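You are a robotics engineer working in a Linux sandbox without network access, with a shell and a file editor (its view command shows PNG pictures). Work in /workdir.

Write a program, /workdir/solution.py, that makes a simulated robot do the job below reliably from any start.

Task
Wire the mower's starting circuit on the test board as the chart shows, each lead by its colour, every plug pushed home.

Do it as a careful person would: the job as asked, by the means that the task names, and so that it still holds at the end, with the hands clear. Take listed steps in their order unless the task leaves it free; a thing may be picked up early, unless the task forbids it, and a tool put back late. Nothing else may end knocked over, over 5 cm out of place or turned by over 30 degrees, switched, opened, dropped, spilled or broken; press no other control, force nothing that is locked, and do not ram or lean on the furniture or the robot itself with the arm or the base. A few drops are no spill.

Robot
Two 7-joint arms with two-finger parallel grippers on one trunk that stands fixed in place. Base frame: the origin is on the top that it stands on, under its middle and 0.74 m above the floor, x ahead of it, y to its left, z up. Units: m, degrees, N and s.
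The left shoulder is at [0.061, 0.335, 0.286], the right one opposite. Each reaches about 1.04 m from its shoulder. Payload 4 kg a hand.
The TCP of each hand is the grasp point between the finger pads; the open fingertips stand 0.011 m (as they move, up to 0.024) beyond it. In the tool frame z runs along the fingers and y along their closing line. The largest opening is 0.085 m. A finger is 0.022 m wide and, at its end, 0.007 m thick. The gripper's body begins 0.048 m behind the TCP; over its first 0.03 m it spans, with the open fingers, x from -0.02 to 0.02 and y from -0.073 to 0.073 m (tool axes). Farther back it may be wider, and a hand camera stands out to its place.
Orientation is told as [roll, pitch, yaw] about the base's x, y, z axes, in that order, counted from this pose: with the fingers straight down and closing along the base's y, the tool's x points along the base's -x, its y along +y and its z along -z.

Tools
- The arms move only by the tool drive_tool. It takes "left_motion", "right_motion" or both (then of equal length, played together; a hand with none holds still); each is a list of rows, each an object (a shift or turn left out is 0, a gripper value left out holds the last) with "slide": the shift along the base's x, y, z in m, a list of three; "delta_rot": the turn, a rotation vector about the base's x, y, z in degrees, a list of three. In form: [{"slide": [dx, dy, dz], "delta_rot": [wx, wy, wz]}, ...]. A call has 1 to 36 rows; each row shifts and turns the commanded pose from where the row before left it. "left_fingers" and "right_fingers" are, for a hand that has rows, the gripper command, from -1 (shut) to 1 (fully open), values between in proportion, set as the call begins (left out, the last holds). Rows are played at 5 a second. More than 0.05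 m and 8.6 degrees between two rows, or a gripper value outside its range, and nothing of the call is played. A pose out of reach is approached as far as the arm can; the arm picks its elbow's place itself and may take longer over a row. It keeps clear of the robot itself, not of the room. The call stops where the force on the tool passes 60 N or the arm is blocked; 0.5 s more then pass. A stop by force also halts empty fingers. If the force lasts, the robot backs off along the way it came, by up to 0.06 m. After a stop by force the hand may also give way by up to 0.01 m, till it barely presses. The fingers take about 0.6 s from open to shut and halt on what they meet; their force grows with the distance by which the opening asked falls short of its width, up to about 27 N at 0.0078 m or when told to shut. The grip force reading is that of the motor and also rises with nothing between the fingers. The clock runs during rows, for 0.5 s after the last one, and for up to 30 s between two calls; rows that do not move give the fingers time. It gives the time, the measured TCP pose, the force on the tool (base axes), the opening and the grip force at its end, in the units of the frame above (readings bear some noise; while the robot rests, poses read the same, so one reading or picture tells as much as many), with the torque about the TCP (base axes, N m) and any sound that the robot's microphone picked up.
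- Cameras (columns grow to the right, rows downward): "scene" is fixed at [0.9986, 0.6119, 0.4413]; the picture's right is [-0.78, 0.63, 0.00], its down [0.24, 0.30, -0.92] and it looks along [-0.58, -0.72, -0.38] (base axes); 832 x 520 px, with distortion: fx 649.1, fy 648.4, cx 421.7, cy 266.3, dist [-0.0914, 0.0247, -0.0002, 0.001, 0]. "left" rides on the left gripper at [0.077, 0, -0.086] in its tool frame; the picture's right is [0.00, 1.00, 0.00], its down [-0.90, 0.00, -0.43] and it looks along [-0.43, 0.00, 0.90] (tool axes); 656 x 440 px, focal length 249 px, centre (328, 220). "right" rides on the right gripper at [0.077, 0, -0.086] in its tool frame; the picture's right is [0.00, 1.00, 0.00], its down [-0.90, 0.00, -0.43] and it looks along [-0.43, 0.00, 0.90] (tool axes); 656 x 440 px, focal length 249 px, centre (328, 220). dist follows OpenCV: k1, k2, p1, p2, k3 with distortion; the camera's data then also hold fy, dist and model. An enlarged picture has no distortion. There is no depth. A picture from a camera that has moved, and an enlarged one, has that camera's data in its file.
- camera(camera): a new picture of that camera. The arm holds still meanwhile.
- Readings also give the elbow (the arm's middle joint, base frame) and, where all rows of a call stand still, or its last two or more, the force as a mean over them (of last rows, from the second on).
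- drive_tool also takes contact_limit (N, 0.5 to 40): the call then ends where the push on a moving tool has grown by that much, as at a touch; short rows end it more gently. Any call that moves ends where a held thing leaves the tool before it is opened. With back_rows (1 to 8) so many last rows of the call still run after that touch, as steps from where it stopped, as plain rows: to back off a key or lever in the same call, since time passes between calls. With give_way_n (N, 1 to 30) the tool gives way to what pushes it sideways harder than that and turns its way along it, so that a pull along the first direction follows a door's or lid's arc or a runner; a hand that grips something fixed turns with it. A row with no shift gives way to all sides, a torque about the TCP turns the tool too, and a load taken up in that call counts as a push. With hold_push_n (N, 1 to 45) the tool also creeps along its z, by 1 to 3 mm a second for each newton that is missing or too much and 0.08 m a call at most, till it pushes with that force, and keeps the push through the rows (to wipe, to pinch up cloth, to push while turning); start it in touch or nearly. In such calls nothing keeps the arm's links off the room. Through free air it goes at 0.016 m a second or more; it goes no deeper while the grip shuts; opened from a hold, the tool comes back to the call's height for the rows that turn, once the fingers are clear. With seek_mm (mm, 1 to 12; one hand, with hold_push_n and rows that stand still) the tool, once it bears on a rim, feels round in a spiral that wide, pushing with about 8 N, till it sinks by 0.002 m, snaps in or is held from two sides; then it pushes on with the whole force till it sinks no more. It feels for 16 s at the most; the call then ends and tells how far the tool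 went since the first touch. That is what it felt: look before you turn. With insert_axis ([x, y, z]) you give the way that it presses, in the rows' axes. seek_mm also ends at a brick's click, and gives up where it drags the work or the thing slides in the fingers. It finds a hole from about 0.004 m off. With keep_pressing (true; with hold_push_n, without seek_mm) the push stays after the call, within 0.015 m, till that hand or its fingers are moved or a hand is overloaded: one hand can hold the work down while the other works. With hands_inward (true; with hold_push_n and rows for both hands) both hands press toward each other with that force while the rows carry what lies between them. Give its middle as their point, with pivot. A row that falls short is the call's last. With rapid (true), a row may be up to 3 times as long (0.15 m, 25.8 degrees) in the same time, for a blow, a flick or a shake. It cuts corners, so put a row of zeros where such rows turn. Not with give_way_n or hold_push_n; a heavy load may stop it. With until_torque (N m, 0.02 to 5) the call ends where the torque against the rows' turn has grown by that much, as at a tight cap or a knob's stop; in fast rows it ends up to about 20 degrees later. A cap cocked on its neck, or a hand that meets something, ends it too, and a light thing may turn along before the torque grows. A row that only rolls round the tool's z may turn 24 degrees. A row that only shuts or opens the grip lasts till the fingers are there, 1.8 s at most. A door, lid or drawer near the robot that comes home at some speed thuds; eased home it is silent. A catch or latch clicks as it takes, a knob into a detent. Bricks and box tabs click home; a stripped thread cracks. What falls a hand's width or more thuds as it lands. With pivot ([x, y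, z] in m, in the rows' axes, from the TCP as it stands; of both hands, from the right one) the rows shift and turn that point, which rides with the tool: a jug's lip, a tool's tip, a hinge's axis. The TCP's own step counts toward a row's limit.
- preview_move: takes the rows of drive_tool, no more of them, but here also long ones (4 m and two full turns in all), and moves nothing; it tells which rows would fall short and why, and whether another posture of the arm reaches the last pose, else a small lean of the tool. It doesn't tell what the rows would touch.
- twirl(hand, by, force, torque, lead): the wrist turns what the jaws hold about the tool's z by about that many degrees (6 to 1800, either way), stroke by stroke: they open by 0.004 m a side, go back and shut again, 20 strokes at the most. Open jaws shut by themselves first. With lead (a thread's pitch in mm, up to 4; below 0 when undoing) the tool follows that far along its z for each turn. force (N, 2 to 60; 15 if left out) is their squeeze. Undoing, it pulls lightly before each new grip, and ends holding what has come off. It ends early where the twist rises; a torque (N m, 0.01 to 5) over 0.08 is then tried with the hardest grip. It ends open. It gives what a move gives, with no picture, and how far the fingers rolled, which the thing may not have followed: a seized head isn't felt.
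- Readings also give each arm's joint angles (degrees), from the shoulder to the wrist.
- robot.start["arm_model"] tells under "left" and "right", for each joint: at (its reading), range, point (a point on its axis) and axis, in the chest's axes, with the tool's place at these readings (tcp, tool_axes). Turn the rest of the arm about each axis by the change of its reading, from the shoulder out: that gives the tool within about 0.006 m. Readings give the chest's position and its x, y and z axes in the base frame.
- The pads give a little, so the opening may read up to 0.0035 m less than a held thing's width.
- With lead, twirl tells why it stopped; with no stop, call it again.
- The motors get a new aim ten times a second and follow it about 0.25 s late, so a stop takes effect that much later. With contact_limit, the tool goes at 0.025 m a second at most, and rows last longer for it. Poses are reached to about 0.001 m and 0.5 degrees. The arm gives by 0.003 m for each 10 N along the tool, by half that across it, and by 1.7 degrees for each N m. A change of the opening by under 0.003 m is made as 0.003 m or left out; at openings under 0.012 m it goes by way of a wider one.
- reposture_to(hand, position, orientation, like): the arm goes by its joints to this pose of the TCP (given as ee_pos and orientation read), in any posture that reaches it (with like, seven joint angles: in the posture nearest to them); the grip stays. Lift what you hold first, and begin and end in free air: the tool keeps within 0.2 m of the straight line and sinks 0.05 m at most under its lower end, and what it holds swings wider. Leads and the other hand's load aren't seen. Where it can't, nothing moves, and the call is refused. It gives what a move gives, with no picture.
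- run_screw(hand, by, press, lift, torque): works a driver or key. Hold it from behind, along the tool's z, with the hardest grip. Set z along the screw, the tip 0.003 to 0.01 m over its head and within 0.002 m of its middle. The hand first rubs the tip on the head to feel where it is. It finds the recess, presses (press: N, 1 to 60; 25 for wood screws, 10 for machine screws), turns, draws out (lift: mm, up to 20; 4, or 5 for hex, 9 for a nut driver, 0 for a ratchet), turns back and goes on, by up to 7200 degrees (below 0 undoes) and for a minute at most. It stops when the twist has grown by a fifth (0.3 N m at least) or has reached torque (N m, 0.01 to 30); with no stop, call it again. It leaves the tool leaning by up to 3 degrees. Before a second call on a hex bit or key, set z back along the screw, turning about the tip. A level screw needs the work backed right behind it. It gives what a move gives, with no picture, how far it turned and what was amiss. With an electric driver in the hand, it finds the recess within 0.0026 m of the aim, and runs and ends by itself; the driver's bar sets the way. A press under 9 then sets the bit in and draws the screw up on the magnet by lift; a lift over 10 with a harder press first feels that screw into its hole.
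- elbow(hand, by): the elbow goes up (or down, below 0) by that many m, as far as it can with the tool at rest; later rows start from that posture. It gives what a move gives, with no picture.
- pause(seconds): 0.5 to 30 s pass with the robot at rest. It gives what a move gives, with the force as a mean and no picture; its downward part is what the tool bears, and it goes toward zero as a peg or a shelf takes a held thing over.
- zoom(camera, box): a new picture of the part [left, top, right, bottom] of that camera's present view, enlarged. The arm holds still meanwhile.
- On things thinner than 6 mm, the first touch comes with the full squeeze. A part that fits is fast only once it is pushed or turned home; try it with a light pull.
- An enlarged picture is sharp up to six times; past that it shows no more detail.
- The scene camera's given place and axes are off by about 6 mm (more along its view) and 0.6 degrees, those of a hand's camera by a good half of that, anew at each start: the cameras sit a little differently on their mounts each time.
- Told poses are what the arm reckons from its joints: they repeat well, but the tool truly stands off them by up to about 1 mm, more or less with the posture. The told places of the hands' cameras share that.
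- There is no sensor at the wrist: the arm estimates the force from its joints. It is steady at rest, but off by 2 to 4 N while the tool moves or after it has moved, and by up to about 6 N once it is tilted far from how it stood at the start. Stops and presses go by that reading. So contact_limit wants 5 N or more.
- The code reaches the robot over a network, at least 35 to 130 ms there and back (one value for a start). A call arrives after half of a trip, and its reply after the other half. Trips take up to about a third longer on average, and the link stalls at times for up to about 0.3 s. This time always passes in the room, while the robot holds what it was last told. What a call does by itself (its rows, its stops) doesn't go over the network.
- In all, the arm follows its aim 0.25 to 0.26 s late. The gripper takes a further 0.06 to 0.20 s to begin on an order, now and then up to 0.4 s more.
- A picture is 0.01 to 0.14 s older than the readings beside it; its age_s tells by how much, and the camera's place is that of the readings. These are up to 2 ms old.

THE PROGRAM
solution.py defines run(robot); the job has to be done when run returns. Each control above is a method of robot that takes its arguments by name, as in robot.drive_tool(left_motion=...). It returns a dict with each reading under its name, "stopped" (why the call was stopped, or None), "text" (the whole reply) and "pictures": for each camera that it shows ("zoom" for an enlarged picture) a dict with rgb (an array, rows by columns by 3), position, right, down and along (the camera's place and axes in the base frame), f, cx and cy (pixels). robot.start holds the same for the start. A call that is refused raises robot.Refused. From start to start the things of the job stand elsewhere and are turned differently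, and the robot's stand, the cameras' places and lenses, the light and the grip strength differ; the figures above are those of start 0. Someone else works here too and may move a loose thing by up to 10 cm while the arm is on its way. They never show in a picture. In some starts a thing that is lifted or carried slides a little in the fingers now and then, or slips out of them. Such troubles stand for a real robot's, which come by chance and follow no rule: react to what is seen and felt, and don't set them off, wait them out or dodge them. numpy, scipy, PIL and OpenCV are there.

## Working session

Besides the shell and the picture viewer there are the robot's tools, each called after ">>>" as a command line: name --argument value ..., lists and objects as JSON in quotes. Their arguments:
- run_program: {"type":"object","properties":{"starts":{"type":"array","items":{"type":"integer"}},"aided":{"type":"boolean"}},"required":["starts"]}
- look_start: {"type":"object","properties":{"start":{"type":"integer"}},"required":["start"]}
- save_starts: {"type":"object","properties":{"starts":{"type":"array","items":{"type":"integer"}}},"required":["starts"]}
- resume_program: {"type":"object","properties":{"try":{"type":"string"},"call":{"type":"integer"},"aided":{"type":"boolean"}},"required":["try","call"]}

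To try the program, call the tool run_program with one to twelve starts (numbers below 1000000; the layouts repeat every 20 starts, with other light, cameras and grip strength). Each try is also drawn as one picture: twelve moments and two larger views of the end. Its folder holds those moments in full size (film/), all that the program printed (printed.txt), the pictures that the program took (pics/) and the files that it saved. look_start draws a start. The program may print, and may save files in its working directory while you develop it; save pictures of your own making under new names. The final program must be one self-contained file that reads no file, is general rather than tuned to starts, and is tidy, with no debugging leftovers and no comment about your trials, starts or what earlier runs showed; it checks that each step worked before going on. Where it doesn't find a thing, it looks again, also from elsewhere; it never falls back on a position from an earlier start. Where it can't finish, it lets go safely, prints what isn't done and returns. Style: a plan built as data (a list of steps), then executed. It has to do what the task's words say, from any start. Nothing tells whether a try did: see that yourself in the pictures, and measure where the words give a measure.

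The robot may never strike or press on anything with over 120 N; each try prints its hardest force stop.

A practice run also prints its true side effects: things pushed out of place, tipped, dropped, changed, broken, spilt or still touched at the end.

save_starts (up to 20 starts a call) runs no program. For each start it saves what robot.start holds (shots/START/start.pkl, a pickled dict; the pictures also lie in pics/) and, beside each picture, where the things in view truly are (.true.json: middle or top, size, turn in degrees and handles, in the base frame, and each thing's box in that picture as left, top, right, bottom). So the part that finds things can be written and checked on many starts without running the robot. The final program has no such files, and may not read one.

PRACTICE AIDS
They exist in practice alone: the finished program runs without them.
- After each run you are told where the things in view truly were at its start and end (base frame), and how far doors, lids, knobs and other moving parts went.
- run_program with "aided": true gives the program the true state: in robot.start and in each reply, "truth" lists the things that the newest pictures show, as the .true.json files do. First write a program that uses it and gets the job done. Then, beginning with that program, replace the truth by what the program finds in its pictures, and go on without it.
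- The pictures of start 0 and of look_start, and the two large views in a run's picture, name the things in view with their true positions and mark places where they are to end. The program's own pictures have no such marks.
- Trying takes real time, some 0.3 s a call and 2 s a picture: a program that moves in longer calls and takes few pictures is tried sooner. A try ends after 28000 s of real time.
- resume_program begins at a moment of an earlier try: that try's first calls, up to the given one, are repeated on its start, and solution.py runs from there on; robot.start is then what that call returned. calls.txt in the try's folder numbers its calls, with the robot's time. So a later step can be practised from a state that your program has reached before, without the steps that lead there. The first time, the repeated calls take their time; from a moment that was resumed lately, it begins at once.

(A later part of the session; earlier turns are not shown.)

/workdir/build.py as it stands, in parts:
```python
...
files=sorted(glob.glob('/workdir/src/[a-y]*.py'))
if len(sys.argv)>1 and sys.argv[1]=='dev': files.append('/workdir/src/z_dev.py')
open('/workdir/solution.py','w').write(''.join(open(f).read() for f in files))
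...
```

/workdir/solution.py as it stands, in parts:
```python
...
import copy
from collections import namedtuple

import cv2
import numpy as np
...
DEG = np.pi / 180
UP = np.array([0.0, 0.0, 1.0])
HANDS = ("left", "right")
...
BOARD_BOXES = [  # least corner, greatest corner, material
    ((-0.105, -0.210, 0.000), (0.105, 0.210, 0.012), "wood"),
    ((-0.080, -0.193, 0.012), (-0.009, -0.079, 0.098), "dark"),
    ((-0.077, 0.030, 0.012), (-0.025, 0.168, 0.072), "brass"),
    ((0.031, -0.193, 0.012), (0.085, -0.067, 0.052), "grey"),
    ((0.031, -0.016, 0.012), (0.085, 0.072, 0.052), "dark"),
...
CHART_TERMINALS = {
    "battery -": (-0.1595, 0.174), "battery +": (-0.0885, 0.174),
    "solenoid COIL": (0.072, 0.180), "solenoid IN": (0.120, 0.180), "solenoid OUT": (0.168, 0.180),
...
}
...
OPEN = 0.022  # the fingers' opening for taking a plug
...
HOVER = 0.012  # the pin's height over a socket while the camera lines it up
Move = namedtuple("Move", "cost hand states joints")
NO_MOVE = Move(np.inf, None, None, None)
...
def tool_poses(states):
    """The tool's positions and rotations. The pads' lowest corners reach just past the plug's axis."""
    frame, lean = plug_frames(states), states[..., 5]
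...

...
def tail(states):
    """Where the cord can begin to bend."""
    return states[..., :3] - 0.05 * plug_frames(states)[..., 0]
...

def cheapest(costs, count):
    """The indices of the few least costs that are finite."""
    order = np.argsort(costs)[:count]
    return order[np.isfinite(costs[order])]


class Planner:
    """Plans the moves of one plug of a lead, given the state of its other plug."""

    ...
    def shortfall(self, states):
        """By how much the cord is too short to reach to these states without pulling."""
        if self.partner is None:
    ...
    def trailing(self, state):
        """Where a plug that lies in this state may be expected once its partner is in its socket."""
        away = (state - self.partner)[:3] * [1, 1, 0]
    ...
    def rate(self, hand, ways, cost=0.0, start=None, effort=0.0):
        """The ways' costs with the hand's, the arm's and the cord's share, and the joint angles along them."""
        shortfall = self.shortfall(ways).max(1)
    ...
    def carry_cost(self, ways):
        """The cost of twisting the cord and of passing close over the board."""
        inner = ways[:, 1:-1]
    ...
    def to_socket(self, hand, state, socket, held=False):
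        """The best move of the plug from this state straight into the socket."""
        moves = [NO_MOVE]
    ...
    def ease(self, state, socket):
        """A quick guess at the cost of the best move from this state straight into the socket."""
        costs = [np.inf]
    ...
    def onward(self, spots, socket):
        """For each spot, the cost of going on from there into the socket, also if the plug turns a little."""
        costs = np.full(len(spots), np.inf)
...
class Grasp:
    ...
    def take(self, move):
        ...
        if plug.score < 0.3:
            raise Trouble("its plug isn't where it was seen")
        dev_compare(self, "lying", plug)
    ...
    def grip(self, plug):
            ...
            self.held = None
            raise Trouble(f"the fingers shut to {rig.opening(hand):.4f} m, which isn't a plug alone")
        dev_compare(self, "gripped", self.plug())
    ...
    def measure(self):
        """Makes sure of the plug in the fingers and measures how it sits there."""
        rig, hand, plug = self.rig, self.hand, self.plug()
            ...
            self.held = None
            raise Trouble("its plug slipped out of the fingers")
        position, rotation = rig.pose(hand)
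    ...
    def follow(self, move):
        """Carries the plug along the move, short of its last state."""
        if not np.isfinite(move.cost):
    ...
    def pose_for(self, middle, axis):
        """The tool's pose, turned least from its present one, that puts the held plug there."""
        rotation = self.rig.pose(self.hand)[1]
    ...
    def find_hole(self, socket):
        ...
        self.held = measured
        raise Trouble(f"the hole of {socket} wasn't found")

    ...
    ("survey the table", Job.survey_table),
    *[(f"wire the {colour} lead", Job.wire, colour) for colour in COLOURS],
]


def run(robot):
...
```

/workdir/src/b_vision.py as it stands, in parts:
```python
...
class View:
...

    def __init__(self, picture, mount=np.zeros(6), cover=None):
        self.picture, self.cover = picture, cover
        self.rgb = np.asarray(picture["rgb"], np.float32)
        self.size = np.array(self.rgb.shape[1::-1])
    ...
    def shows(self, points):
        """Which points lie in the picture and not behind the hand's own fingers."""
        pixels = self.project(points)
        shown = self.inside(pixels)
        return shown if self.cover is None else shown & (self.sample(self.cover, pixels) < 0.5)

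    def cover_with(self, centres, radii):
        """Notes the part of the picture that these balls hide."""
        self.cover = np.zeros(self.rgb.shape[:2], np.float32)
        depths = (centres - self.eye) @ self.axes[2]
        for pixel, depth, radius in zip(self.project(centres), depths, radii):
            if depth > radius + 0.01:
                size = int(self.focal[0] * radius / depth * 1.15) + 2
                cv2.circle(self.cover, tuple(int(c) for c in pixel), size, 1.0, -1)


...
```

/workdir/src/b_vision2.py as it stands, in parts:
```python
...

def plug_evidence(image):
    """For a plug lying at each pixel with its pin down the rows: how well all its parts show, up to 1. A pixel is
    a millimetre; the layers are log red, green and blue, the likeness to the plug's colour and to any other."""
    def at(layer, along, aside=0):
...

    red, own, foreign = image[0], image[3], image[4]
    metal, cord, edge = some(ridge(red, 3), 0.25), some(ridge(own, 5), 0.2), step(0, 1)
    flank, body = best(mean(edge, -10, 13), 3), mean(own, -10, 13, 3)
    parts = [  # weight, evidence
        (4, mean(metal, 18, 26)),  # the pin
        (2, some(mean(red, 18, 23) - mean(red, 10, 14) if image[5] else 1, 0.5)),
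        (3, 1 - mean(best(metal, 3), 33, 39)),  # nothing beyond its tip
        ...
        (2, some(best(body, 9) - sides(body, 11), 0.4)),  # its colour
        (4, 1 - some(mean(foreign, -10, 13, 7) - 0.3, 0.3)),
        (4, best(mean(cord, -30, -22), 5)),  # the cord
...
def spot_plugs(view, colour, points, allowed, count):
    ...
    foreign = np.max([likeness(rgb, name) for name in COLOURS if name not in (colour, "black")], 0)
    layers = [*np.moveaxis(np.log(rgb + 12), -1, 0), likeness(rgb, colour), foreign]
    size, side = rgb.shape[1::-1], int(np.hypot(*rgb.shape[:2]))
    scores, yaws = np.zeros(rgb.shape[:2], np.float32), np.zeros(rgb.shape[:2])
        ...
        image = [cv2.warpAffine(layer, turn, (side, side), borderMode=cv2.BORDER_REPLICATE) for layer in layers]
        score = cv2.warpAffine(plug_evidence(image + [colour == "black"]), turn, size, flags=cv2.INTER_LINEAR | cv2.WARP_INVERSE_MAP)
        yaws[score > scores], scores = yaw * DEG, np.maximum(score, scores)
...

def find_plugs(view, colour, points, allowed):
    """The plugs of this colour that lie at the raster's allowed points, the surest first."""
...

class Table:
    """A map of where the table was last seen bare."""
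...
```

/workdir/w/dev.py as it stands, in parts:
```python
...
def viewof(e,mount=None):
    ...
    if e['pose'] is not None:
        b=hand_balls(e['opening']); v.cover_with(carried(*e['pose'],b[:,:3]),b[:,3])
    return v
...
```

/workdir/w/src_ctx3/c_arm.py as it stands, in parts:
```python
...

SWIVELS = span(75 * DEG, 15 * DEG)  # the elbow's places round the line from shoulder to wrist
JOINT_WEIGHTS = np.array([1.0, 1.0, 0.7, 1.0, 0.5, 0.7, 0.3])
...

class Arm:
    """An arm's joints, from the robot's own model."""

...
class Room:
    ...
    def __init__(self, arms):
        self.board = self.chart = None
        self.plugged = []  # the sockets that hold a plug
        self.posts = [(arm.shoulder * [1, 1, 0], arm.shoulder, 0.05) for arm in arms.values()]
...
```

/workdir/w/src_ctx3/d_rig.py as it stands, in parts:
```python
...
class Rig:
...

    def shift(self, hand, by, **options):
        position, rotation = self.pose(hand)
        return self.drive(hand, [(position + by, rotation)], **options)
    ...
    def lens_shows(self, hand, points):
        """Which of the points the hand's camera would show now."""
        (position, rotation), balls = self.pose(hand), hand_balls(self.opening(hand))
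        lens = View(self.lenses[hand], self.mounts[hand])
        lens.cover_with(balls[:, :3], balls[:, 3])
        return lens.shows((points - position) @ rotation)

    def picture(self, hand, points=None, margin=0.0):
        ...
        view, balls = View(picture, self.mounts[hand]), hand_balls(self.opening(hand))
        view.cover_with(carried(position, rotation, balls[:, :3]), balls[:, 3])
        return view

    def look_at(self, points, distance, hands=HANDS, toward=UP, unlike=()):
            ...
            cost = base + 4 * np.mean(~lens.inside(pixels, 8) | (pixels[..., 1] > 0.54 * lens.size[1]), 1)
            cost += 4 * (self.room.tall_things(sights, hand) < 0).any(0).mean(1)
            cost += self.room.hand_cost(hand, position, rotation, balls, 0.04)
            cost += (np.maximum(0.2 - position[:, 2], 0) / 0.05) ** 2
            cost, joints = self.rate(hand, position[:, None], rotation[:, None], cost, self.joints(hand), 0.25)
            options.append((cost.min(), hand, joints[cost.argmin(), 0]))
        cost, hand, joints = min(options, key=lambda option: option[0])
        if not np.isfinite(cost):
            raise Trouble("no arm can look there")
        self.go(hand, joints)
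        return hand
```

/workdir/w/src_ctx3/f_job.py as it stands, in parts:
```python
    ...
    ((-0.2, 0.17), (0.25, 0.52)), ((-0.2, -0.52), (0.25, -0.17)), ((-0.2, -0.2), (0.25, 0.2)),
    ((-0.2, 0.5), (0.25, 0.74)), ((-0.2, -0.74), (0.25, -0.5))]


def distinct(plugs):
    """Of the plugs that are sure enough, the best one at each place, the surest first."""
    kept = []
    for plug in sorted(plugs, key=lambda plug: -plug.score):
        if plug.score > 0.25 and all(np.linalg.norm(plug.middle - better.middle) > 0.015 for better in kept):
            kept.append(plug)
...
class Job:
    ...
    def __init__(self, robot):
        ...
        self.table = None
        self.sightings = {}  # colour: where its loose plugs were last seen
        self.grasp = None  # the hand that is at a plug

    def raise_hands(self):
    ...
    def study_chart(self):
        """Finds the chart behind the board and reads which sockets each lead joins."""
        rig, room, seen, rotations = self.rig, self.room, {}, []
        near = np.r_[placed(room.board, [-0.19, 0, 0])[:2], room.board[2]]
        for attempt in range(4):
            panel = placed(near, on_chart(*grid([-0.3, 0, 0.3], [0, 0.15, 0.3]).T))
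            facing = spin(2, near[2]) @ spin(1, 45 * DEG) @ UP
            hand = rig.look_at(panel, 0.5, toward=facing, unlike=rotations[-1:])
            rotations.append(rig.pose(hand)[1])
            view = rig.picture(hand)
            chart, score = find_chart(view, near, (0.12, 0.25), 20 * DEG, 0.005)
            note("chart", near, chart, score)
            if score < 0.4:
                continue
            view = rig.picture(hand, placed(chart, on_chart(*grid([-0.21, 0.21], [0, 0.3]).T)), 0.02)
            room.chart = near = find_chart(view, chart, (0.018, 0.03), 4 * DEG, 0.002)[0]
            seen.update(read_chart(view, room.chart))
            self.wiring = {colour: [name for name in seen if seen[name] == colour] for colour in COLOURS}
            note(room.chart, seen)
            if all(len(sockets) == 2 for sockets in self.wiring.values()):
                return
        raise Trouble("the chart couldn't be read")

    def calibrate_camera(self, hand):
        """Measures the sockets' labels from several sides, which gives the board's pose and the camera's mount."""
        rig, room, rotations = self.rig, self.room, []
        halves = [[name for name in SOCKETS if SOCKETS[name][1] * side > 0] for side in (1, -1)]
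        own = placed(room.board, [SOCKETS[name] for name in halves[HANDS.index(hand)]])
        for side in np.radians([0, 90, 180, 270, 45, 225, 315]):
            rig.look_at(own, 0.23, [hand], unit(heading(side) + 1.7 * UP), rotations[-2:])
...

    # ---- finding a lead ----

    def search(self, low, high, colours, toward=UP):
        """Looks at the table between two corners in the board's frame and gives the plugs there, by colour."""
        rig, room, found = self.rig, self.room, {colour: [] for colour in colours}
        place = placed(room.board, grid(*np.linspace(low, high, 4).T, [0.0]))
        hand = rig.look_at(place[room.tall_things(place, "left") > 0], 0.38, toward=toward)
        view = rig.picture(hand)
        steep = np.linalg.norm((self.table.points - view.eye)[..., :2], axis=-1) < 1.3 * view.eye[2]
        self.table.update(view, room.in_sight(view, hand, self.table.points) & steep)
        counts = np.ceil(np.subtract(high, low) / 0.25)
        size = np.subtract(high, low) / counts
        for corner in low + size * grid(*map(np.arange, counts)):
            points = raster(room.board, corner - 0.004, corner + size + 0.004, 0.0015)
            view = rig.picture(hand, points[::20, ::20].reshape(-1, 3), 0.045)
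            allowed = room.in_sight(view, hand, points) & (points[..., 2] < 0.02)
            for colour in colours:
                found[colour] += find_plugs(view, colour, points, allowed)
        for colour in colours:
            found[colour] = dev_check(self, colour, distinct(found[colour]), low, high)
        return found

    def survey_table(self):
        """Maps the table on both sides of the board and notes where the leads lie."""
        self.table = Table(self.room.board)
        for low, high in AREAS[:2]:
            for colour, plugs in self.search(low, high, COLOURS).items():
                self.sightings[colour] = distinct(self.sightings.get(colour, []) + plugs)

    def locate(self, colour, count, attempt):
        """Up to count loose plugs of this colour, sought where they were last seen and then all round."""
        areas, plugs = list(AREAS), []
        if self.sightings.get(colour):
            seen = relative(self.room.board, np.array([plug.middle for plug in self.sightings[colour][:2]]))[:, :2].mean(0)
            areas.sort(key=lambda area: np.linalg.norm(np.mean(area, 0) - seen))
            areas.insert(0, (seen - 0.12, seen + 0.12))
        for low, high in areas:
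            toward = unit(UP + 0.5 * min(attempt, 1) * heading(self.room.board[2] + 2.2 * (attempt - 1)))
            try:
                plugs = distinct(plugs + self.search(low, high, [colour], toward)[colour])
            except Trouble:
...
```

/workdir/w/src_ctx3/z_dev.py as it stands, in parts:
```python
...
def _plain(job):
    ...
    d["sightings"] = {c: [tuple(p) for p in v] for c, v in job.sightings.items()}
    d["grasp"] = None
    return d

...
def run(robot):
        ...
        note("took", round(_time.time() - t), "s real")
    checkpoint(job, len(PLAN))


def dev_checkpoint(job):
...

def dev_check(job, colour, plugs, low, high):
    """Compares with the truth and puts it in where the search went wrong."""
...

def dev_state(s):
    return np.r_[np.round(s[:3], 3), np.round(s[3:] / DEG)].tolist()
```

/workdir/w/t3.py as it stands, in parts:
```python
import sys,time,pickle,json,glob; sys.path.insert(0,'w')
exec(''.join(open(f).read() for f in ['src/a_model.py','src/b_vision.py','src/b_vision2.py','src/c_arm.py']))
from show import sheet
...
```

View /workdir/w/a.png

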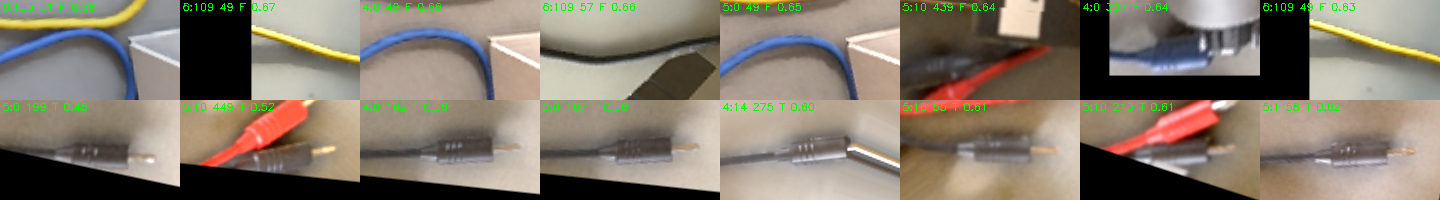

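```bash
cd /workdir/w; time OMP_NUM_THREADS=1 python3 t21.py yellow,red,blue 2 b
```

```text
yellow 87 pics 54 true 9 missed
 true [0.51 0.56 0.59 0.6  0.72 0.82 0.9 ] false [0.91 0.91 0.91 0.84 0.71 0.67 0.63]
red 112 pics 108 true 15 missed
 true [0.63 0.63 0.67 0.71 0.78 0.86 0.9 ] false [0.91 0.91 0.91 0.9  0.86 0.64 0.6 ]
blue 105 pics 91 true 6 missed
 true [0.41 0.53 0.6  0.66 0.73 0.79 0.85] false [0.77 0.75 0.74 0.71 0.66 0.61 0.56]
real	3m26.651s
user	5m23.627s
sys	1m14.613s
```

View /workdir/w/a.png

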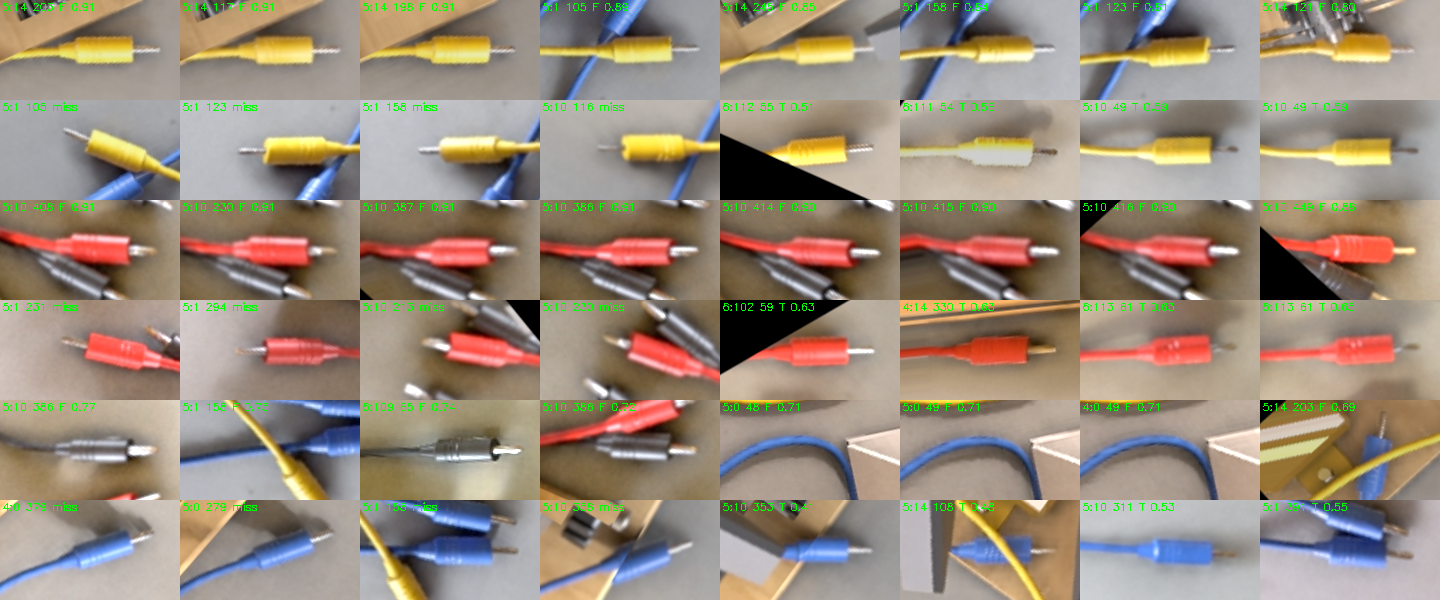

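```bash
cd /workdir/w; cat > t22.py <<'EOF'
from dev import *
import json
for d in sorted(glob.glob('/workdir/runs/016*')+glob.glob('/workdir/runs/015*')):
    s=int(d.split('start')[1]); L=load(d); seen={}; out=[]
    f=glob.glob(f'/workdir/shots/{s%20}/pics/*scene.true.json')
    T0=json.load(open(f[0])) if f else []
    T0=T0 if isinstance(T0,list) else T0.get('things',T0)
    for e in [dict(call=0,truth=T0)]+L:
        if d.count('015') and e['call']>60: break
        for t in e['truth'] or []:
            n=t['name']; c=np.array(t.get('centre',t.get('top',[0,0,0])))
            if 'plug' in n: continue
            if n in seen and np.linalg.norm(c-seen[n])>0.008: out.append((e['call'],n,(c-seen[n]).round(3).tolist()))
            seen[n]=c
    print(d[-8:],out[:5])
print(sorted(seen))
EOF
python3 t22.py | cut -c1-260
```

```text
5_start0 []
5_start1 []
_start10 []
_start14 []
start102 []
start103 []
start104 []
start105 []
start106 []
start107 []
start108 []
start109 []
start111 []
start112 []
start113 []
start115 []
['black lead', 'blue lead', 'red lead', 'rusty rewind spring', 'wiring chart', 'yellow lead', 'yellow scrap tray']
```

```bash
cd /workdir/w; cat > t22.py <<'EOF'
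from dev import *
import json
T=json.load(open('/workdir/shots/15/pics/000_scene.true.json'))
T=T if isinstance(T,list) else T.get('things',T)
for t in T: print({k:v for k,v in t.items() if k not in('box',)})
for d in sorted(glob.glob('/workdir/runs/016*')):
    s=int(d.split('start')[1]); L=load(d); out=[]
    T0=json.load(open(f'/workdir/shots/{s%20}/pics/000_scene.true.json')); T0=T0 if isinstance(T0,list) else T0.get('things',T0)
    seen={}
    for e in [dict(call=0,truth=T0)]+L:
        for col in COLOURS:
            P=[t[0] for t in true_plugs(e['truth'],col)]
            if len(P)==2:
                c=np.mean(P,0)
                if col in seen and np.linalg.norm(c-seen[col])>0.008: out.append((e['call'],col,(c-seen[col]).round(3).tolist()))
                seen[col]=c
    print(d[-8:],out[:5])
EOF
python3 t22.py | cut -c1-200
```

```text
{'name': 'red lead', 'centre': [0.105, -0.66, 0.003], 'corners': [[0.205, -0.682, 0.006], [0.204, -0.634, 0.006], [0.026, -0.645, 0.002], [0.023, -0.682, 0.002]], 'top_z': 0.006}
{'name': 'blue lead', 'centre': [0.242, -0.158, 0.003], 'corners': [[0.332, -0.154, 0.006], [0.303, -0.117, 0.006], [0.174, -0.147, 0.002], [0.183, -0.182, 0.002]], 'top_z': 0.006}
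{'name': 'blue plug', 'centre': [0.35, -0.14, 0.006], 'size': [0.012, 0.012, 0.05], 'yaw': 128.0, 'tilt': 90, 'foot_top_z': [0.0, 0.012]}
{'name': 'blue plug', 'centre': [0.321, -0.102, 0.006], 'size': [0.012, 0.012, 0.05], 'yaw': 128.0, 'tilt': 90, 'foot_top_z': [0.0, 0.012]}
{'name': 'black lead', 'centre': [0.259, -0.737, 0.003], 'corners': [[0.357, -0.707, 0.006], [0.333, -0.665, 0.006], [0.181, -0.766, 0.002], [0.198, -0.797, 0.002]], 'top_z': 0.006}
{'name': 'black plug', 'centre': [0.377, -0.695, 0.006], 'size': [0.012, 0.012, 0.05], 'yaw': 120.0, 'tilt': 90, 'foot_top_z': [0.0, 0.012]}
{'name': 'black plug', 'centre': [0.353, -0.654, 0.006], 'size': [0.012, 0.012, 0.05], 'yaw': 120.0, 'tilt': 90, 'foot_top_z': [0.0, 0.012]}
{'name': 'yellow lead', 'centre': [0.179, -0.007, 0.003], 'corners': [[0.277, -0.009, 0.006], [0.266, 0.038, 0.006], [0.103, -0.001, 0.002], [0.11, -0.043, 0.002]], 'top_z': 0.006}
{'name': 'yellow plug', 'centre': [0.3, -0.004, 0.006], 'size': [0.012, 0.012, 0.05], 'yaw': 103.0, 'tilt': 90, 'foot_top_z': [0.0, 0.012]}
{'name': 'yellow plug', 'centre': [0.289, 0.043, 0.006], 'size': [0.012, 0.012, 0.05], 'yaw': 103.0, 'tilt': 90, 'foot_top_z': [0.0, 0.012]}
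{'name': 'rusty rewind spring', 'centre': [0.332, 0.19, 0.006], 'size': [0.056, 0.056, 0.011], 'yaw': 90.0, 'tilt': 0, 'foot_top_z': [0.0, 0.011]}
{'name': 'yellow scrap tray', 'centre': [0.142, 0.16, 0.014], 'size': [0.13, 0.11, 0.028], 'yaw': 90.0, 'tilt': 0, 'foot_top_z': [0.0, 0.028]}
start102 []
start103 []
start104 []
start105 []
start106 []
start107 []
start108 []
start109 []
start111 []
start112 []
start113 []
start115 []
```

```bash
cd /workdir; python3 - <<'EOF'
s=open('src/b_vision2.py').read()
s=s.replace("the likeness to the plug's colour and to any other.","the likeness to the plug's colour and its lead over others.")
s=s.replace("""    red, own, foreign = image[0], image[3], image[4]
    metal, cord, edge = some(ridge(red, 3), 0.25), some(ridge(own, 5), 0.2), step(0, 1)
""","""    red, own, purity = image[0], image[3], image[4]
    metal = some(np.maximum(ridge(red, 3), 0.5 * ridge(-red, 3)), 0.25)
    cord, edge = some(ridge(own, 5), 0.2), step(0, 1)
""")
s=s.replace("some(mean(red, 18, 23) - mean(red, 10, 14) if image[5] else 1, 0.5)","some(mean(own, 10, 14) - mean(own, 18, 23), 0.5)")
s=s.replace("(4, 1 - some(mean(foreign, -10, 13, 7) - 0.3, 0.3))","(5, some(mean(purity, -10, 13, 7) - 0.3, 0.4))")
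s=s.replace("""    layers = [*np.moveaxis(np.log(rgb + 12), -1, 0), likeness(rgb, colour), foreign]
""","""    own = likeness(rgb, colour)
    layers = [*np.moveaxis(np.log(rgb + 12), -1, 0), own, 1.5 - 2 * foreign if colour == "black" else own - foreign]
""")
s=s.replace('plug_evidence(image + [colour == "black"])','plug_evidence(image)')
open('src/b_vision2.py','w').write(s)
EOF
cat > w/t23.py <<'EOF'
# close-up verification: true place, and places 3 cm back along the cord / on bare table
from dev import *
R={}
for d in sorted(glob.glob('/workdir/runs/016*')+glob.glob('/workdir/runs/015*')):
    L=[e for e in load(d) if e['tag'].startswith('take') and e['truth']]
    for a,b in zip(L,L[1:]):
        if b['call']-a['call']!=2: continue
        va,vb=viewof(a),viewof(b)
        mid=vb.eye+unit(vb.axes[2]+((vb.size/2-vb.centre)/vb.focal)@vb.axes[:2])*1
        best=None
        for col in COLOURS:
            for c,u,t in true_plugs(b['truth'],col):
                k=np.linalg.norm(vb.project(c)-vb.size/2)
                if c[2]<0.012 and (best is None or k<best[0]): best=(k,col,c,u)
        if best is None or best[0]>90: continue
        _,col,c,u=best
        near=relative(b['board'],c)[:2]
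        pts=raster(b['board'],near-0.05,near+0.05,0.001)
        al=np.linalg.norm(pts-c,axis=-1)<0.018
        S=[spot_plugs(v,col,pts,al,3) for v in (va,vb)]
        p=S[1][0]
        f=fit_plug([va,vb],col,p,spin(2,bearing(p.axis)),(0.004,0.0015,0.003,0.1,0.12))
        err=np.linalg.norm(f.middle+0.004*f.axis-c)
        oth=[spot_plugs(vb,o,pts,al,1)[0].score for o in COLOURS if o!=col]
        R.setdefault(col,[]).append((S[0][0].score,p.score,S[1][1].score,max(oth),f.score,err*1000))
for col,r in R.items():
    r=np.array(r); print(col,len(r))
    for n,x in zip('spot1 spot2 second other fit err'.split(),r.T): print('  ',n,np.percentile(x,[0,10,25,50,75,90,100]).round(2))
EOF
cd w; time python3 t23.py
```

```text
yellow 11
   spot1 [0.64 0.64 0.66 0.68 0.76 0.79 0.82]
   spot2 [0.63 0.65 0.66 0.74 0.77 0.8  0.87]
   second [0.41 0.44 0.46 0.5  0.52 0.54 0.54]
   other [0.32 0.35 0.38 0.44 0.48 0.5  0.5 ]
   fit [0.6  0.61 0.61 0.65 0.7  0.7  0.75]
   err [0.32 0.7  0.91 1.28 1.57 1.86 3.56]
red 13
   spot1 [0.59 0.62 0.71 0.79 0.87 0.89 0.9 ]
   spot2 [0.58 0.76 0.82 0.86 0.88 0.9  0.91]
   second [0.39 0.41 0.41 0.43 0.46 0.46 0.52]
   other [0.28 0.3  0.33 0.46 0.5  0.61 0.79]
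   fit [0.65 0.67 0.68 0.69 0.7  0.7  0.7 ]
   err [0.36 0.58 1.07 1.36 1.81 2.08 2.6 ]
blue 9
   spot1 [0.61 0.67 0.69 0.7  0.75 0.8  0.89]
   spot2 [0.61 0.66 0.67 0.73 0.78 0.82 0.86]
   second [0.43 0.45 0.46 0.55 0.57 0.57 0.58]
   other [0.28 0.42 0.47 0.48 0.51 0.53 0.58]
   fit [0.63 0.63 0.64 0.69 0.71 0.71 0.71]
   err [ 0.71  0.82  1.11  1.48 16.33 16.47 16.7 ]
black 31
   spot1 [0.56 0.62 0.67 0.72 0.77 0.8  0.84]
   spot2 [0.62 0.65 0.7  0.74 0.8  0.84 0.85]
   second [0.34 0.37 0.41 0.46 0.51 0.54 0.58]
   other [0.16 0.18 0.21 0.24 0.29 0.32 0.86]
   fit [0.33 0.35 0.39 0.5  0.54 0.58 0.6 ]
   err [0.75 0.95 1.24 1.81 2.43 3.36 4.45]
real	0m54.564s
user	0m54.072s
sys	0m0.359s
```

```bash
cd /workdir; grep -h -E "peck|push|seated" runs/015_start10/notes.txt | cut -c1-200 | head -34; grep -A7 "^96 \|^97 " runs/015_start10/moves.txt | cut -c1-220 | head -5
```

```text
[82 t169] peck 0 0 depth 0.001906
[85 t174] peck 3 0 depth 0.002139
[88 t178] peck -3 0 depth 0.003218
[91 t183] peck 6 0 depth 0.002302
[94 t187] peck -6 0 depth 0.003298
[97 t192] peck 8 0 depth 0.002557
[100 t197] peck -8 0 depth 0.001982
[103 t202] peck 0 0.0016 depth 0.005758
[104 t205] push 15 [ 0.1782 -0.452   0.0988] [-3.  -0.8  1. ] 0.012 None stopped in row 12 (right hand): the force on the tool changed by as much as was asked; the commanded pose now lies on the row's
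[108 t213] push 36 [ 0.1768 -0.4519  0.1219] [ 2.4 -1.6  2.6] 0.0028 None stopped in row 18 (right hand): the force on the tool changed by as much as was asked; the commanded pose now lies on the row'
[111 t217] seated 0.6725 [-0.0001  0.0005  0.0076]
[111 t217]    seated 0 err(along,y,w) [5.  0.2 0.3] tilt 0.0 true tilt 1 yaw 57.0 z 0.088
[167 t309] peck 0 0 depth 0.005928
[168 t312] push 15 [ 0.288  -0.5825  0.0793] [-0.1 -1.1  0.9] 0.012 None stopped in row 12 (right hand): the force on the tool changed by as much as was asked; the commanded pose now lies on the row's
[172 t322] push 36 [ 0.2892 -0.5821  0.095 ] [0.8 0.3 2.8] 0.0028 snap stopped in row 25 (right hand): the force on the tool changed by as much as was asked; the commanded pose now lies on the row's l
[175 t324] seated 0.6533 [-0.0002  0.001   0.0009]
[175 t324]    seated 0 err(along,y,w) [ 0.   0.2 -0.5] tilt 0.0 true tilt 1 yaw -97.0 z 0.063
[204 t368] peck 0 0 depth 0.006471
[205 t371] push 15 [ 0.1821 -0.5954  0.1254] [-0.2 -2.5  2.1] 0.012 snap stopped in row 14 (right hand): the force on the tool changed by as much as was asked; the commanded pose now lies on the row's
[208 t374] seated 0.6695 [0.0003 0.0007 0.0016]
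[208 t374]    seated 0 err(along,y,w) [ 0.   0.5 -0.3] tilt 0.0 true tilt 1 yaw 104.0 z 0.109
[335 t585] peck 0 0 depth 0.005572
[336 t588] push 15 [ 0.2804 -0.4627  0.0799] [-1.5  0.4 -3.7] 0.012 None stopped in row 14 (right hand): the force on the tool changed by as much as was asked; the commanded pose now lies on the row's
[340 t597] push 36 [ 0.2788 -0.4597  0.1029] [-1.1 -1.1  1.8] 0.0071 snap stopped in row 17 (right hand): the force on the tool changed by as much as was asked; the commanded pose now lies on the row'
[343 t601] seated 0.6732 [0.0005 0.0005 0.0051]
[343 t601]    seated 0 err(along,y,w) [ 4.  -0.2  0.1] tilt 0.0 true tilt 1 yaw 48.0 z 0.067
96 t189.5 drive right [0.1777, -0.4529, 0.117] [0.7, 67.5, -14.3] F[-1.0, -1.1, -2.4] op 0.012 35.2 q[-50.8, 62.0, -37.1, 106.5, 25.1, 94.8, 156.2]   {"right joints allow a turn about the tool's z of": [360.0, -50.0]}
97 t192.2 drive right [0.1776, -0.4531, 0.1113] [0.7, 67.6, -14.2] F[-0.7, 0.1, 0.9] op 0.012 35.0 q[-50.6, 62.9, -36.8, 106.3, 25.5, 94.4, 156.1]  stopped in row 10 (right hand): the force on the tool changed by as much
98 t193.1 drive right [0.1779, -0.4531, 0.1172] [0.7, 67.5, -14.3] F[0.0, -1.1, -0.9] op 0.012 34.8 q[-50.7, 62.1, -37.1, 106.4, 25.1, 94.8, 156.2]   {"right joints allow a turn about the tool's z of": [360.0, -50.0]}
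99 t194.3 drive right [0.179, -0.453, 0.1089] [5.2, 84.1, -9.7] F[-0.8, -0.6, -0.1] op 0.012 34.4 q[-46.6, 74.2, -31.8, 98.0, 22.8, 105.5, 156.4]   {"right joints allow a turn about the tool's z of": [360.0, -40.0]}
100 t197.0 drive right [0.1794, -0.453, 0.1049] [5.6, 84.4, -9.4] F[0.0, -1.5, -0.1] op 0.012 34.6 q[-46.5, 74.9, -31.6, 97.4, 23.0, 105.5, 156.4]  stopped in row 11 (right hand): the force on the tool changed by as much
```

```bash
cd /workdir; cat > w/t24.py <<'EOF'
from dev import *
import re,ast
for d in sorted(glob.glob('/workdir/runs/015*')+glob.glob('/workdir/runs/014*')):
    M={int(l.split()[0]):l for l in open(d+'/moves.txt')}; N=open(d+'/notes.txt').read().splitlines()
    st=sorted(glob.glob(d+'/state_*.pkl'),key=lambda s:int(s.split('_')[-1][:-4])); room=revive(st[-1])[1].room
    for i,l in enumerate(N):
        if 'push 36' in l:
            c=int(l[1:].split()[0]); out=[]
            for k in (c-1,c):
                m=M[k]; pos,ori=[np.array(ast.literal_eval(x)) for x in re.findall(r'\[[^\]]*\]',m)[:2]]
                R=Rotation.from_euler('xyz',ori,degrees=True).as_matrix()*[-1,1,-1]
                cor=pos+R@(FINGERTIP-[PAD_HALF*np.sign(R[2,0]),0,0])
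                name=min(SOCKETS,key=lambda n:np.linalg.norm(room.socket(n)-cor)); r=cor-room.socket(name)
                out.append(f"reach {1000*r@unit(R[:,2]*[1,1,0]):.1f} side {1000*r@R[:,1]:.1f} h {1000*r[2]:.1f} op {m.split(' op ')[1][:6]}")
            z=[x for x in N[i:i+4] if 'true tilt' in x]
            print(d[-7:],c,name[:10],f"tilt {np.degrees(np.arcsin(-R[2,2])):.0f}",' -> '.join(out),'snap' in l, z and round(float(z[0].split()[-1])-SOCKETS[name][2]-0.011,3))
EOF
cd w; python3 t24.py
```

```text
_start0 156 switch STA tilt 38 reach 2.5 side -0.6 h 33.3 op 0.0073 -> reach 2.7 side 1.5 h 28.7 op 0.0073 True 0.0
_start0 231 solenoid I tilt 40 reach 1.2 side -0.5 h 33.9 op 0.0076 -> reach 0.5 side -0.4 h 27.9 op 0.0073 True 0.0
_start0 272 solenoid O tilt 27 reach -0.5 side 0.2 h 34.5 op 0.005  -> reach -2.9 side 1.2 h 28.1 op 0.0043 True 0.0
_start0 307 motor + tilt 11 reach -1.0 side 0.1 h 33.1 op 0.0 17 -> reach -1.5 side 1.4 h 33.5 op 0.0 21 False 0.006
_start0 377 motor - tilt 28 reach 1.0 side -0.3 h 33.4 op 0.0 21 -> reach 3.8 side 3.7 h 9.5 op 0.0 21 False -0.03
_start1 95 solenoid C tilt 39 reach 1.8 side -1.1 h 33.4 op 0.0068 -> reach 1.8 side -1.1 h 27.7 op 0.0072 True 0.0
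_start1 186 switch STA tilt 30 reach 0.4 side -0.3 h 33.3 op 0.0 22 -> reach 1.6 side -1.1 h 11.4 op 0.0 17 False -0.005
_start1 328 solenoid I tilt 9 reach 1.1 side -0.9 h 34.7 op 0.0056 -> reach -0.5 side 0.7 h 28.6 op 0.0052 True 0.0
_start1 443 battery - tilt 11 reach 1.4 side 0.1 h 33.0 op 0.0072 -> reach 1.6 side -0.0 h 27.6 op 0.0076 True -0.0
start10 108 solenoid C tilt 12 reach -0.1 side 0.2 h 34.3 op 0.0032 -> reach -0.3 side 0.1 h 34.0 op 0.0028 False 0.005
start10 172 switch STA tilt 10 reach -0.8 side -0.3 h 34.8 op 0.0032 -> reach -2.8 side -0.4 h 27.8 op 0.0028 True 0.0
start10 340 motor + tilt 20 reach 1.6 side 0.8 h 33.6 op 0.0069 -> reach 0.9 side 1.2 h 32.3 op 0.0071 True 0.004
start14 96 solenoid C tilt 11 reach 1.2 side 0.4 h 34.8 op 0.0057 -> reach 0.3 side 0.4 h 29.3 op 0.0053 True 0.0
start14 153 battery + tilt 11 reach 1.4 side 1.2 h 33.9 op 0.0072 -> reach 1.5 side -0.0 h 28.6 op 0.0072 True -0.0
start14 190 solenoid I tilt 29 reach 0.2 side 1.6 h 35.7 op 0.0053 -> reach -0.8 side 1.3 h 32.8 op 0.0042 True 0.0
start14 338 battery - tilt 19 reach 1.6 side -0.1 h 33.4 op 0.0072 -> reach 2.0 side -0.1 h 29.7 op 0.0072 True -0.0
start14 374 motor - tilt 20 reach 0.8 side 0.2 h 34.5 op 0.0061 -> reach -1.1 side -0.2 h 28.0 op 0.0049 True 0.0
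```

```bash
cd /workdir; cp -r src w/src_ctx4; python3 - <<'EOF'
def edit(path, pairs):
    s=open(path).read()
    for a,b in pairs:
        assert s.count(a)==1,(path,a)
        s=s.replace(a,b)
    open(path,'w').write(s)

edit('src/b_vision.py',[
('''    def __init__(self, picture, mount=np.zeros(6), cover=None):
        self.picture, self.cover = picture, cover
''','''    def __init__(self, picture, mount=np.zeros(6)):
        self.picture, self.cover = picture, None
'''),
('''        """Which points lie in the picture and not behind the hand's own fingers."""
        pixels = self.project(points)
        shown = self.inside(pixels)
        return shown if self.cover is None else shown & (self.sample(self.cover, pixels) < 0.5)

    def cover_with(self, centres, radii):
        """Notes the part of the picture that these balls hide."""
        self.cover = np.zeros(self.rgb.shape[:2], np.float32)
        depths = (centres - self.eye) @ self.axes[2]
        for pixel, depth, radius in zip(self.project(centres), depths, radii):
            if depth > radius + 0.01:
                size = int(self.focal[0] * radius / depth * 1.15) + 2
                cv2.circle(self.cover, tuple(int(c) for c in pixel), size, 1.0, -1)
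''','''        """Which points lie in the picture and not behind the robot's own parts."""
        pixels = self.project(points)
        if self.cover is None:
            return self.inside(pixels)
        return self.inside(pixels) & (self.sample(self.cover, pixels) > (points - self.eye) @ self.axes[2])

    def cover_with(self, balls):
        """Notes how far the camera sees at each pixel, with these balls (x, y, z, radius) in its way."""
        self.cover = np.full(self.rgb.shape[:2], 9, np.float32)
        depths = (balls[:, :3] - self.eye) @ self.axes[2]
        for i in np.argsort(-depths):
            if depths[i] > balls[i, 3] + 0.01:
                size = int(self.focal[0] * balls[i, 3] / depths[i] * 1.15) + 2
                cv2.circle(self.cover, tuple(int(c) for c in self.project(balls[i, :3])), size, float(depths[i]), -1)
'''),
])

s=open('src/b_vision2.py').read()
a=s.index('def find_plugs('); b=s.index('class Table:')
s=s[:a]+'''def spot_near(view, colour, board, place, reach, count):
    """Plugs that seem to lie within reach of the place, the best first."""
    near = relative(board, place)[:2]
    points = raster(board, near - reach - 0.046, near + reach + 0.046, 0.001)
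    return spot_plugs(view, colour, points, np.linalg.norm((points - place)[..., :2], axis=-1) < reach, count)


def plug_ends(plug):
    return plug.middle + np.outer([-0.022, PLUG_TIP], plug.axis)


'''+s[b:]
open('src/b_vision2.py','w').write(s)

edit('src/d_rig.py',[
('''        (position, rotation), balls = self.pose(hand), hand_balls(self.opening(hand))
        lens = View(self.lenses[hand], self.mounts[hand])
        lens.cover_with(balls[:, :3], balls[:, 3])
''','''        (position, rotation), lens = self.pose(hand), View(self.lenses[hand], self.mounts[hand])
        lens.cover_with(hand_balls(self.opening(hand)))
'''),
('''        view.cover_with(carried(position, rotation, balls[:, :3]), balls[:, 3])
        return view
''','''        balls[:, :3] = carried(position, rotation, balls[:, :3])
        links = self.room.posts + [link for name in HANDS for link in self.arms[name].capsules(self.joints(name))[:2]]
        view.cover_with(np.concatenate([balls] + [np.linspace([*a, r], [*b, r], 16) for a, b, r in links]))
        return view
'''),
('''            cost += 4 * (self.room.tall_things(sights, hand) < 0).any(0).mean(1)
''','''            hidden = (self.room.tall_things(sights, hand) < 0.012).any(0)
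            cost += 5 * hidden.mean(1)
'''),
('''            options.append((cost.min(), hand, joints[cost.argmin(), 0]))
        cost, hand, joints = min(options, key=lambda option: option[0])
        if not np.isfinite(cost):
            raise Trouble("no arm can look there")
''','''            for i in cheapest(cost, 60):
                own = [segment_distance(sights[:, i], a, b) < r + 0.012 for a, b, r in self.arms[hand].capsules(joints[i, 0])[:2]]
                options.append((cost[i] + 5 * np.mean(np.any(own, (0, 1)) & ~hidden[i]), hand, joints[i, 0]))
        if not options:
            raise Trouble("no arm can look there")
        _, hand, joints = min(options, key=lambda option: option[0])
'''),
('''    def shift(self, hand, by, **options):
''','''    def settle(self, hand, pose):
        """Brings the tool to this pose from above, and makes good what it then misses by."""
        position, rotation = pose
        self.drive(hand, [(position + 0.002 * UP, rotation), pose], step=0.004)
        for _ in range(2):
            if np.linalg.norm((self.pose(hand)[0] - position)[:2]) > 0.0005:
                self.drive(hand, [pose])
        note("   settle mm", 1000 * (self.pose(hand)[0] - position))

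    def shift(self, hand, by, **options):
'''),
])
edit('src/c_arm.py',[
('''class Arm:
''','''def cheapest(costs, count):
    """The indices of the few least costs that are finite."""
    order = np.argsort(costs)[:count]
    return order[np.isfinite(costs[order])]


class Arm:
''')])
edit('w/dev.py',[("b=hand_balls(e['opening']); v.cover_with(carried(*e['pose'],b[:,:3]),b[:,3])","b=hand_balls(e['opening']); b[:,:3]=carried(*e['pose'],b[:,:3]); v.cover_with(b)")])
EOF
cat > src/e_plan.py <<'EOF'
# ---------------------------------------------------------------------------------------------
# Planning how to handle a plug. A state is seven numbers: the held plug's middle, its yaw, its
# pitch (pin down) and the grip: the hand's lean over the cord, and its roll, which is 0 with the
# camera toward the pin and pi with the camera toward the cord. A way is a row of states.
# ---------------------------------------------------------------------------------------------

UPRIGHT_GRIPS = np.radians([(41, 0), (48, 0), (15, 180), (23, 180), (30, 180), (37, 180)])  # these reach a socket
LYING_GRIPS = np.r_[UPRIGHT_GRIPS, np.radians([(-25, 0), (0, 0), (25, 0), (-40, 180), (-20, 180), (0, 180)])]
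PRESSING_GRIPS = np.radians([(60, 180), (45, 180), (30, 180), (20, 180), (60, 0), (45, 0)])
HOVER = 0.012  # the pin's height over a socket while the camera lines it up
GRIPPED = 3  # a move's first states lead up to the plug; at this one it is gripped, at the next one lifted
Move = namedtuple("Move", "cost hand states joints")
NO_MOVE = Move(np.inf, None, None, None)


def plug_frames(states):
    return spin(2, states[..., 3]) @ spin(1, states[..., 4])


def tool_poses(states):
    """The tool's positions and rotations. The pads' lowest corners reach just past the plug's axis."""
    frame, lean = plug_frames(states), states[..., 5]
    rotation = frame @ spin(1, -lean) @ DOWNWARD @ spin(2, states[..., 6])
    ahead = np.sign(lean) * (0.009 - PAD_HALF * np.cos(lean))
    height = PAD_HALF * np.abs(np.sin(lean)) + 0.001 - PLUG_RADIUS
    tip = states[..., :3] + ahead[..., None] * frame[..., 0] + height[..., None] * frame[..., 2]
    return tip - rotation @ FINGERTIP, rotation


def state_of(plug):
    return np.r_[plug.middle, bearing(plug.axis), -np.arcsin(plug.axis[2]), 0, 0]


def upright(hole):
    return np.r_[hole + UP * PLUG_FACE, 0, np.pi / 2, 0, 0]


def stands_up(state):
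    return state[4] > 60 * DEG


def moved(states, by):
    return states + np.concatenate([by, np.zeros(np.shape(by)[:-1] + (4,))], -1)


def raised(states, height):
    return moved(states, height * UP)


def tail(states):
    """Where the cord can begin to bend."""
    return states[..., :3] - 0.05 * plug_frames(states)[..., 0]


def carry(starts, ends, hanging):
    """Ways from each start to each end, turning either way where the turn is wide. They pass at several heights;
    with hanging, so high that the lead hangs free and then comes to lie behind the plug.
    Gives the ways and, for each, which start and end it joins."""
    rises = [0.0] if hanging else [0.01, 0.05, 0.1]
    pairs = grid(np.arange(len(starts)), np.arange(len(ends)), np.arange(len(rises)), [0, 1])
    first, last = starts[pairs[:, 0]], ends[pairs[:, 1]].copy()
    turn = wrap(last[:, 3] - first[:, 3])
    turn -= 2 * np.pi * np.sign(turn) * pairs[:, 3]
    last[:, 3] = first[:, 3] + turn
    t = np.linspace(0, 1, 10 if hanging else 8)
    ways = first[:, None] + t[:, None] * (last - first)[:, None]
    if hanging:
        share = np.array([0, 0, 0, 0.1, 0.5, 0.9, 1, 1, 1, 1])
        behind = np.array([0, 0, 0, 0, 0.07, 0.14, 0.14, 0.1, 0.04, 0])[:, None] * heading(last[:, None, 3])[..., :2]
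        ways[:, 1:-1, 2] = [0.2, 0.32, 0.44, 0.48, 0.44, 0.32, 0.22, 0.12]
    else:
        share, behind = np.clip(1.3 * t - 0.15, 0, 1), 0
        level = np.maximum(first[:, 2], last[:, 2]) + np.take(rises, pairs[:, 2])
        ways[:, 1:-1, 2] = level[:, None]
        ways[:, 1, 2] = np.minimum(level, first[:, 2] + 0.09)
    ways[..., :2] = first[:, None, :2] + share[:, None] * (last - first)[:, None, :2] - behind
    kept = (pairs[:, 3] == 0) | ((np.abs(turn) > np.pi) & (np.abs(turn) < 240 * DEG))
    return ways[kept], pairs[kept, 0], pairs[kept, 1]


def best_move(moves):
    return min([NO_MOVE, *moves], key=lambda move: move.cost)


class Planner:
    """Plans the moves of one plug of a lead, given the state of its other plug, if that is known.
    whim is how much chance has a say, so that a move that failed isn't simply made again."""

    def __init__(self, rig, table, colour, length, partner, whim):
        self.rig, self.room, self.table, self.colour = rig, rig.room, table, colour
        self.length, self.partner, self.whim = length, partner, whim
        self.anchored = partner is not None and stands_up(partner)

    def chance(self, count):
        return self.rig.random.uniform(0, self.whim, count)

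    def shortfall(self, states):
        """By how much the cord is too short to reach to these states without pulling."""
        if self.partner is None:
            return np.full(states.shape[:-1], -1.0)
        return np.linalg.norm(tail(states) - tail(self.partner), axis=-1) + 0.11 - self.length

    def trailing(self, state):
        """Where a plug that lies in this state may be expected once its partner is in its socket."""
        away = (state - self.partner)[:3] * [1, 1, 0]
        reach = np.sqrt((self.length - 0.085) ** 2 - (self.partner[2] + 0.04) ** 2) - 0.03
        middle = self.partner[:2] + unit(away)[:2] * min(np.linalg.norm(away), reach)
        return np.r_[middle, PLUG_RADIUS, bearing(2 * unit(away) + heading(state[3])), 0, 0, 0]

    def rate(self, hand, ways, cost=0.0, start=None):
        """The ways' costs with the hand's, the arm's and the cord's share, and the joint angles along them."""
        shortfall = self.shortfall(ways).max(1)
        cost = cost + (2 * crowding(0.02 - shortfall, 0.05) if self.anchored else 8 * np.maximum(shortfall, 0))
        position, rotation = tool_poses(ways)
        feasible = np.isfinite(cost)
        nearness = self.room.hand_cost(hand, position[feasible], rotation[feasible], hand_balls(OPEN))
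        cost[feasible] += nearness.max(1) + nearness.mean(1)
        return self.rig.rate(hand, position, rotation, cost, start, 0.03)

    def approach(self, states):
        """Ways up to a plug: to one that stands, along the fingers; to one that lies, by two places that give
        the camera a clear sight of it, then over it and down."""
        if stands_up(states[0]):
            back = np.array([0.06, 0.055, 0.03, 0])[:, None] * tool_poses(states)[1][:, None, :, 2]
            return moved(states[:, None], np.outer([0.06, 0.01, 0, 0], UP) - back)
        aside = heading(states[:, 3] + np.pi / 2)
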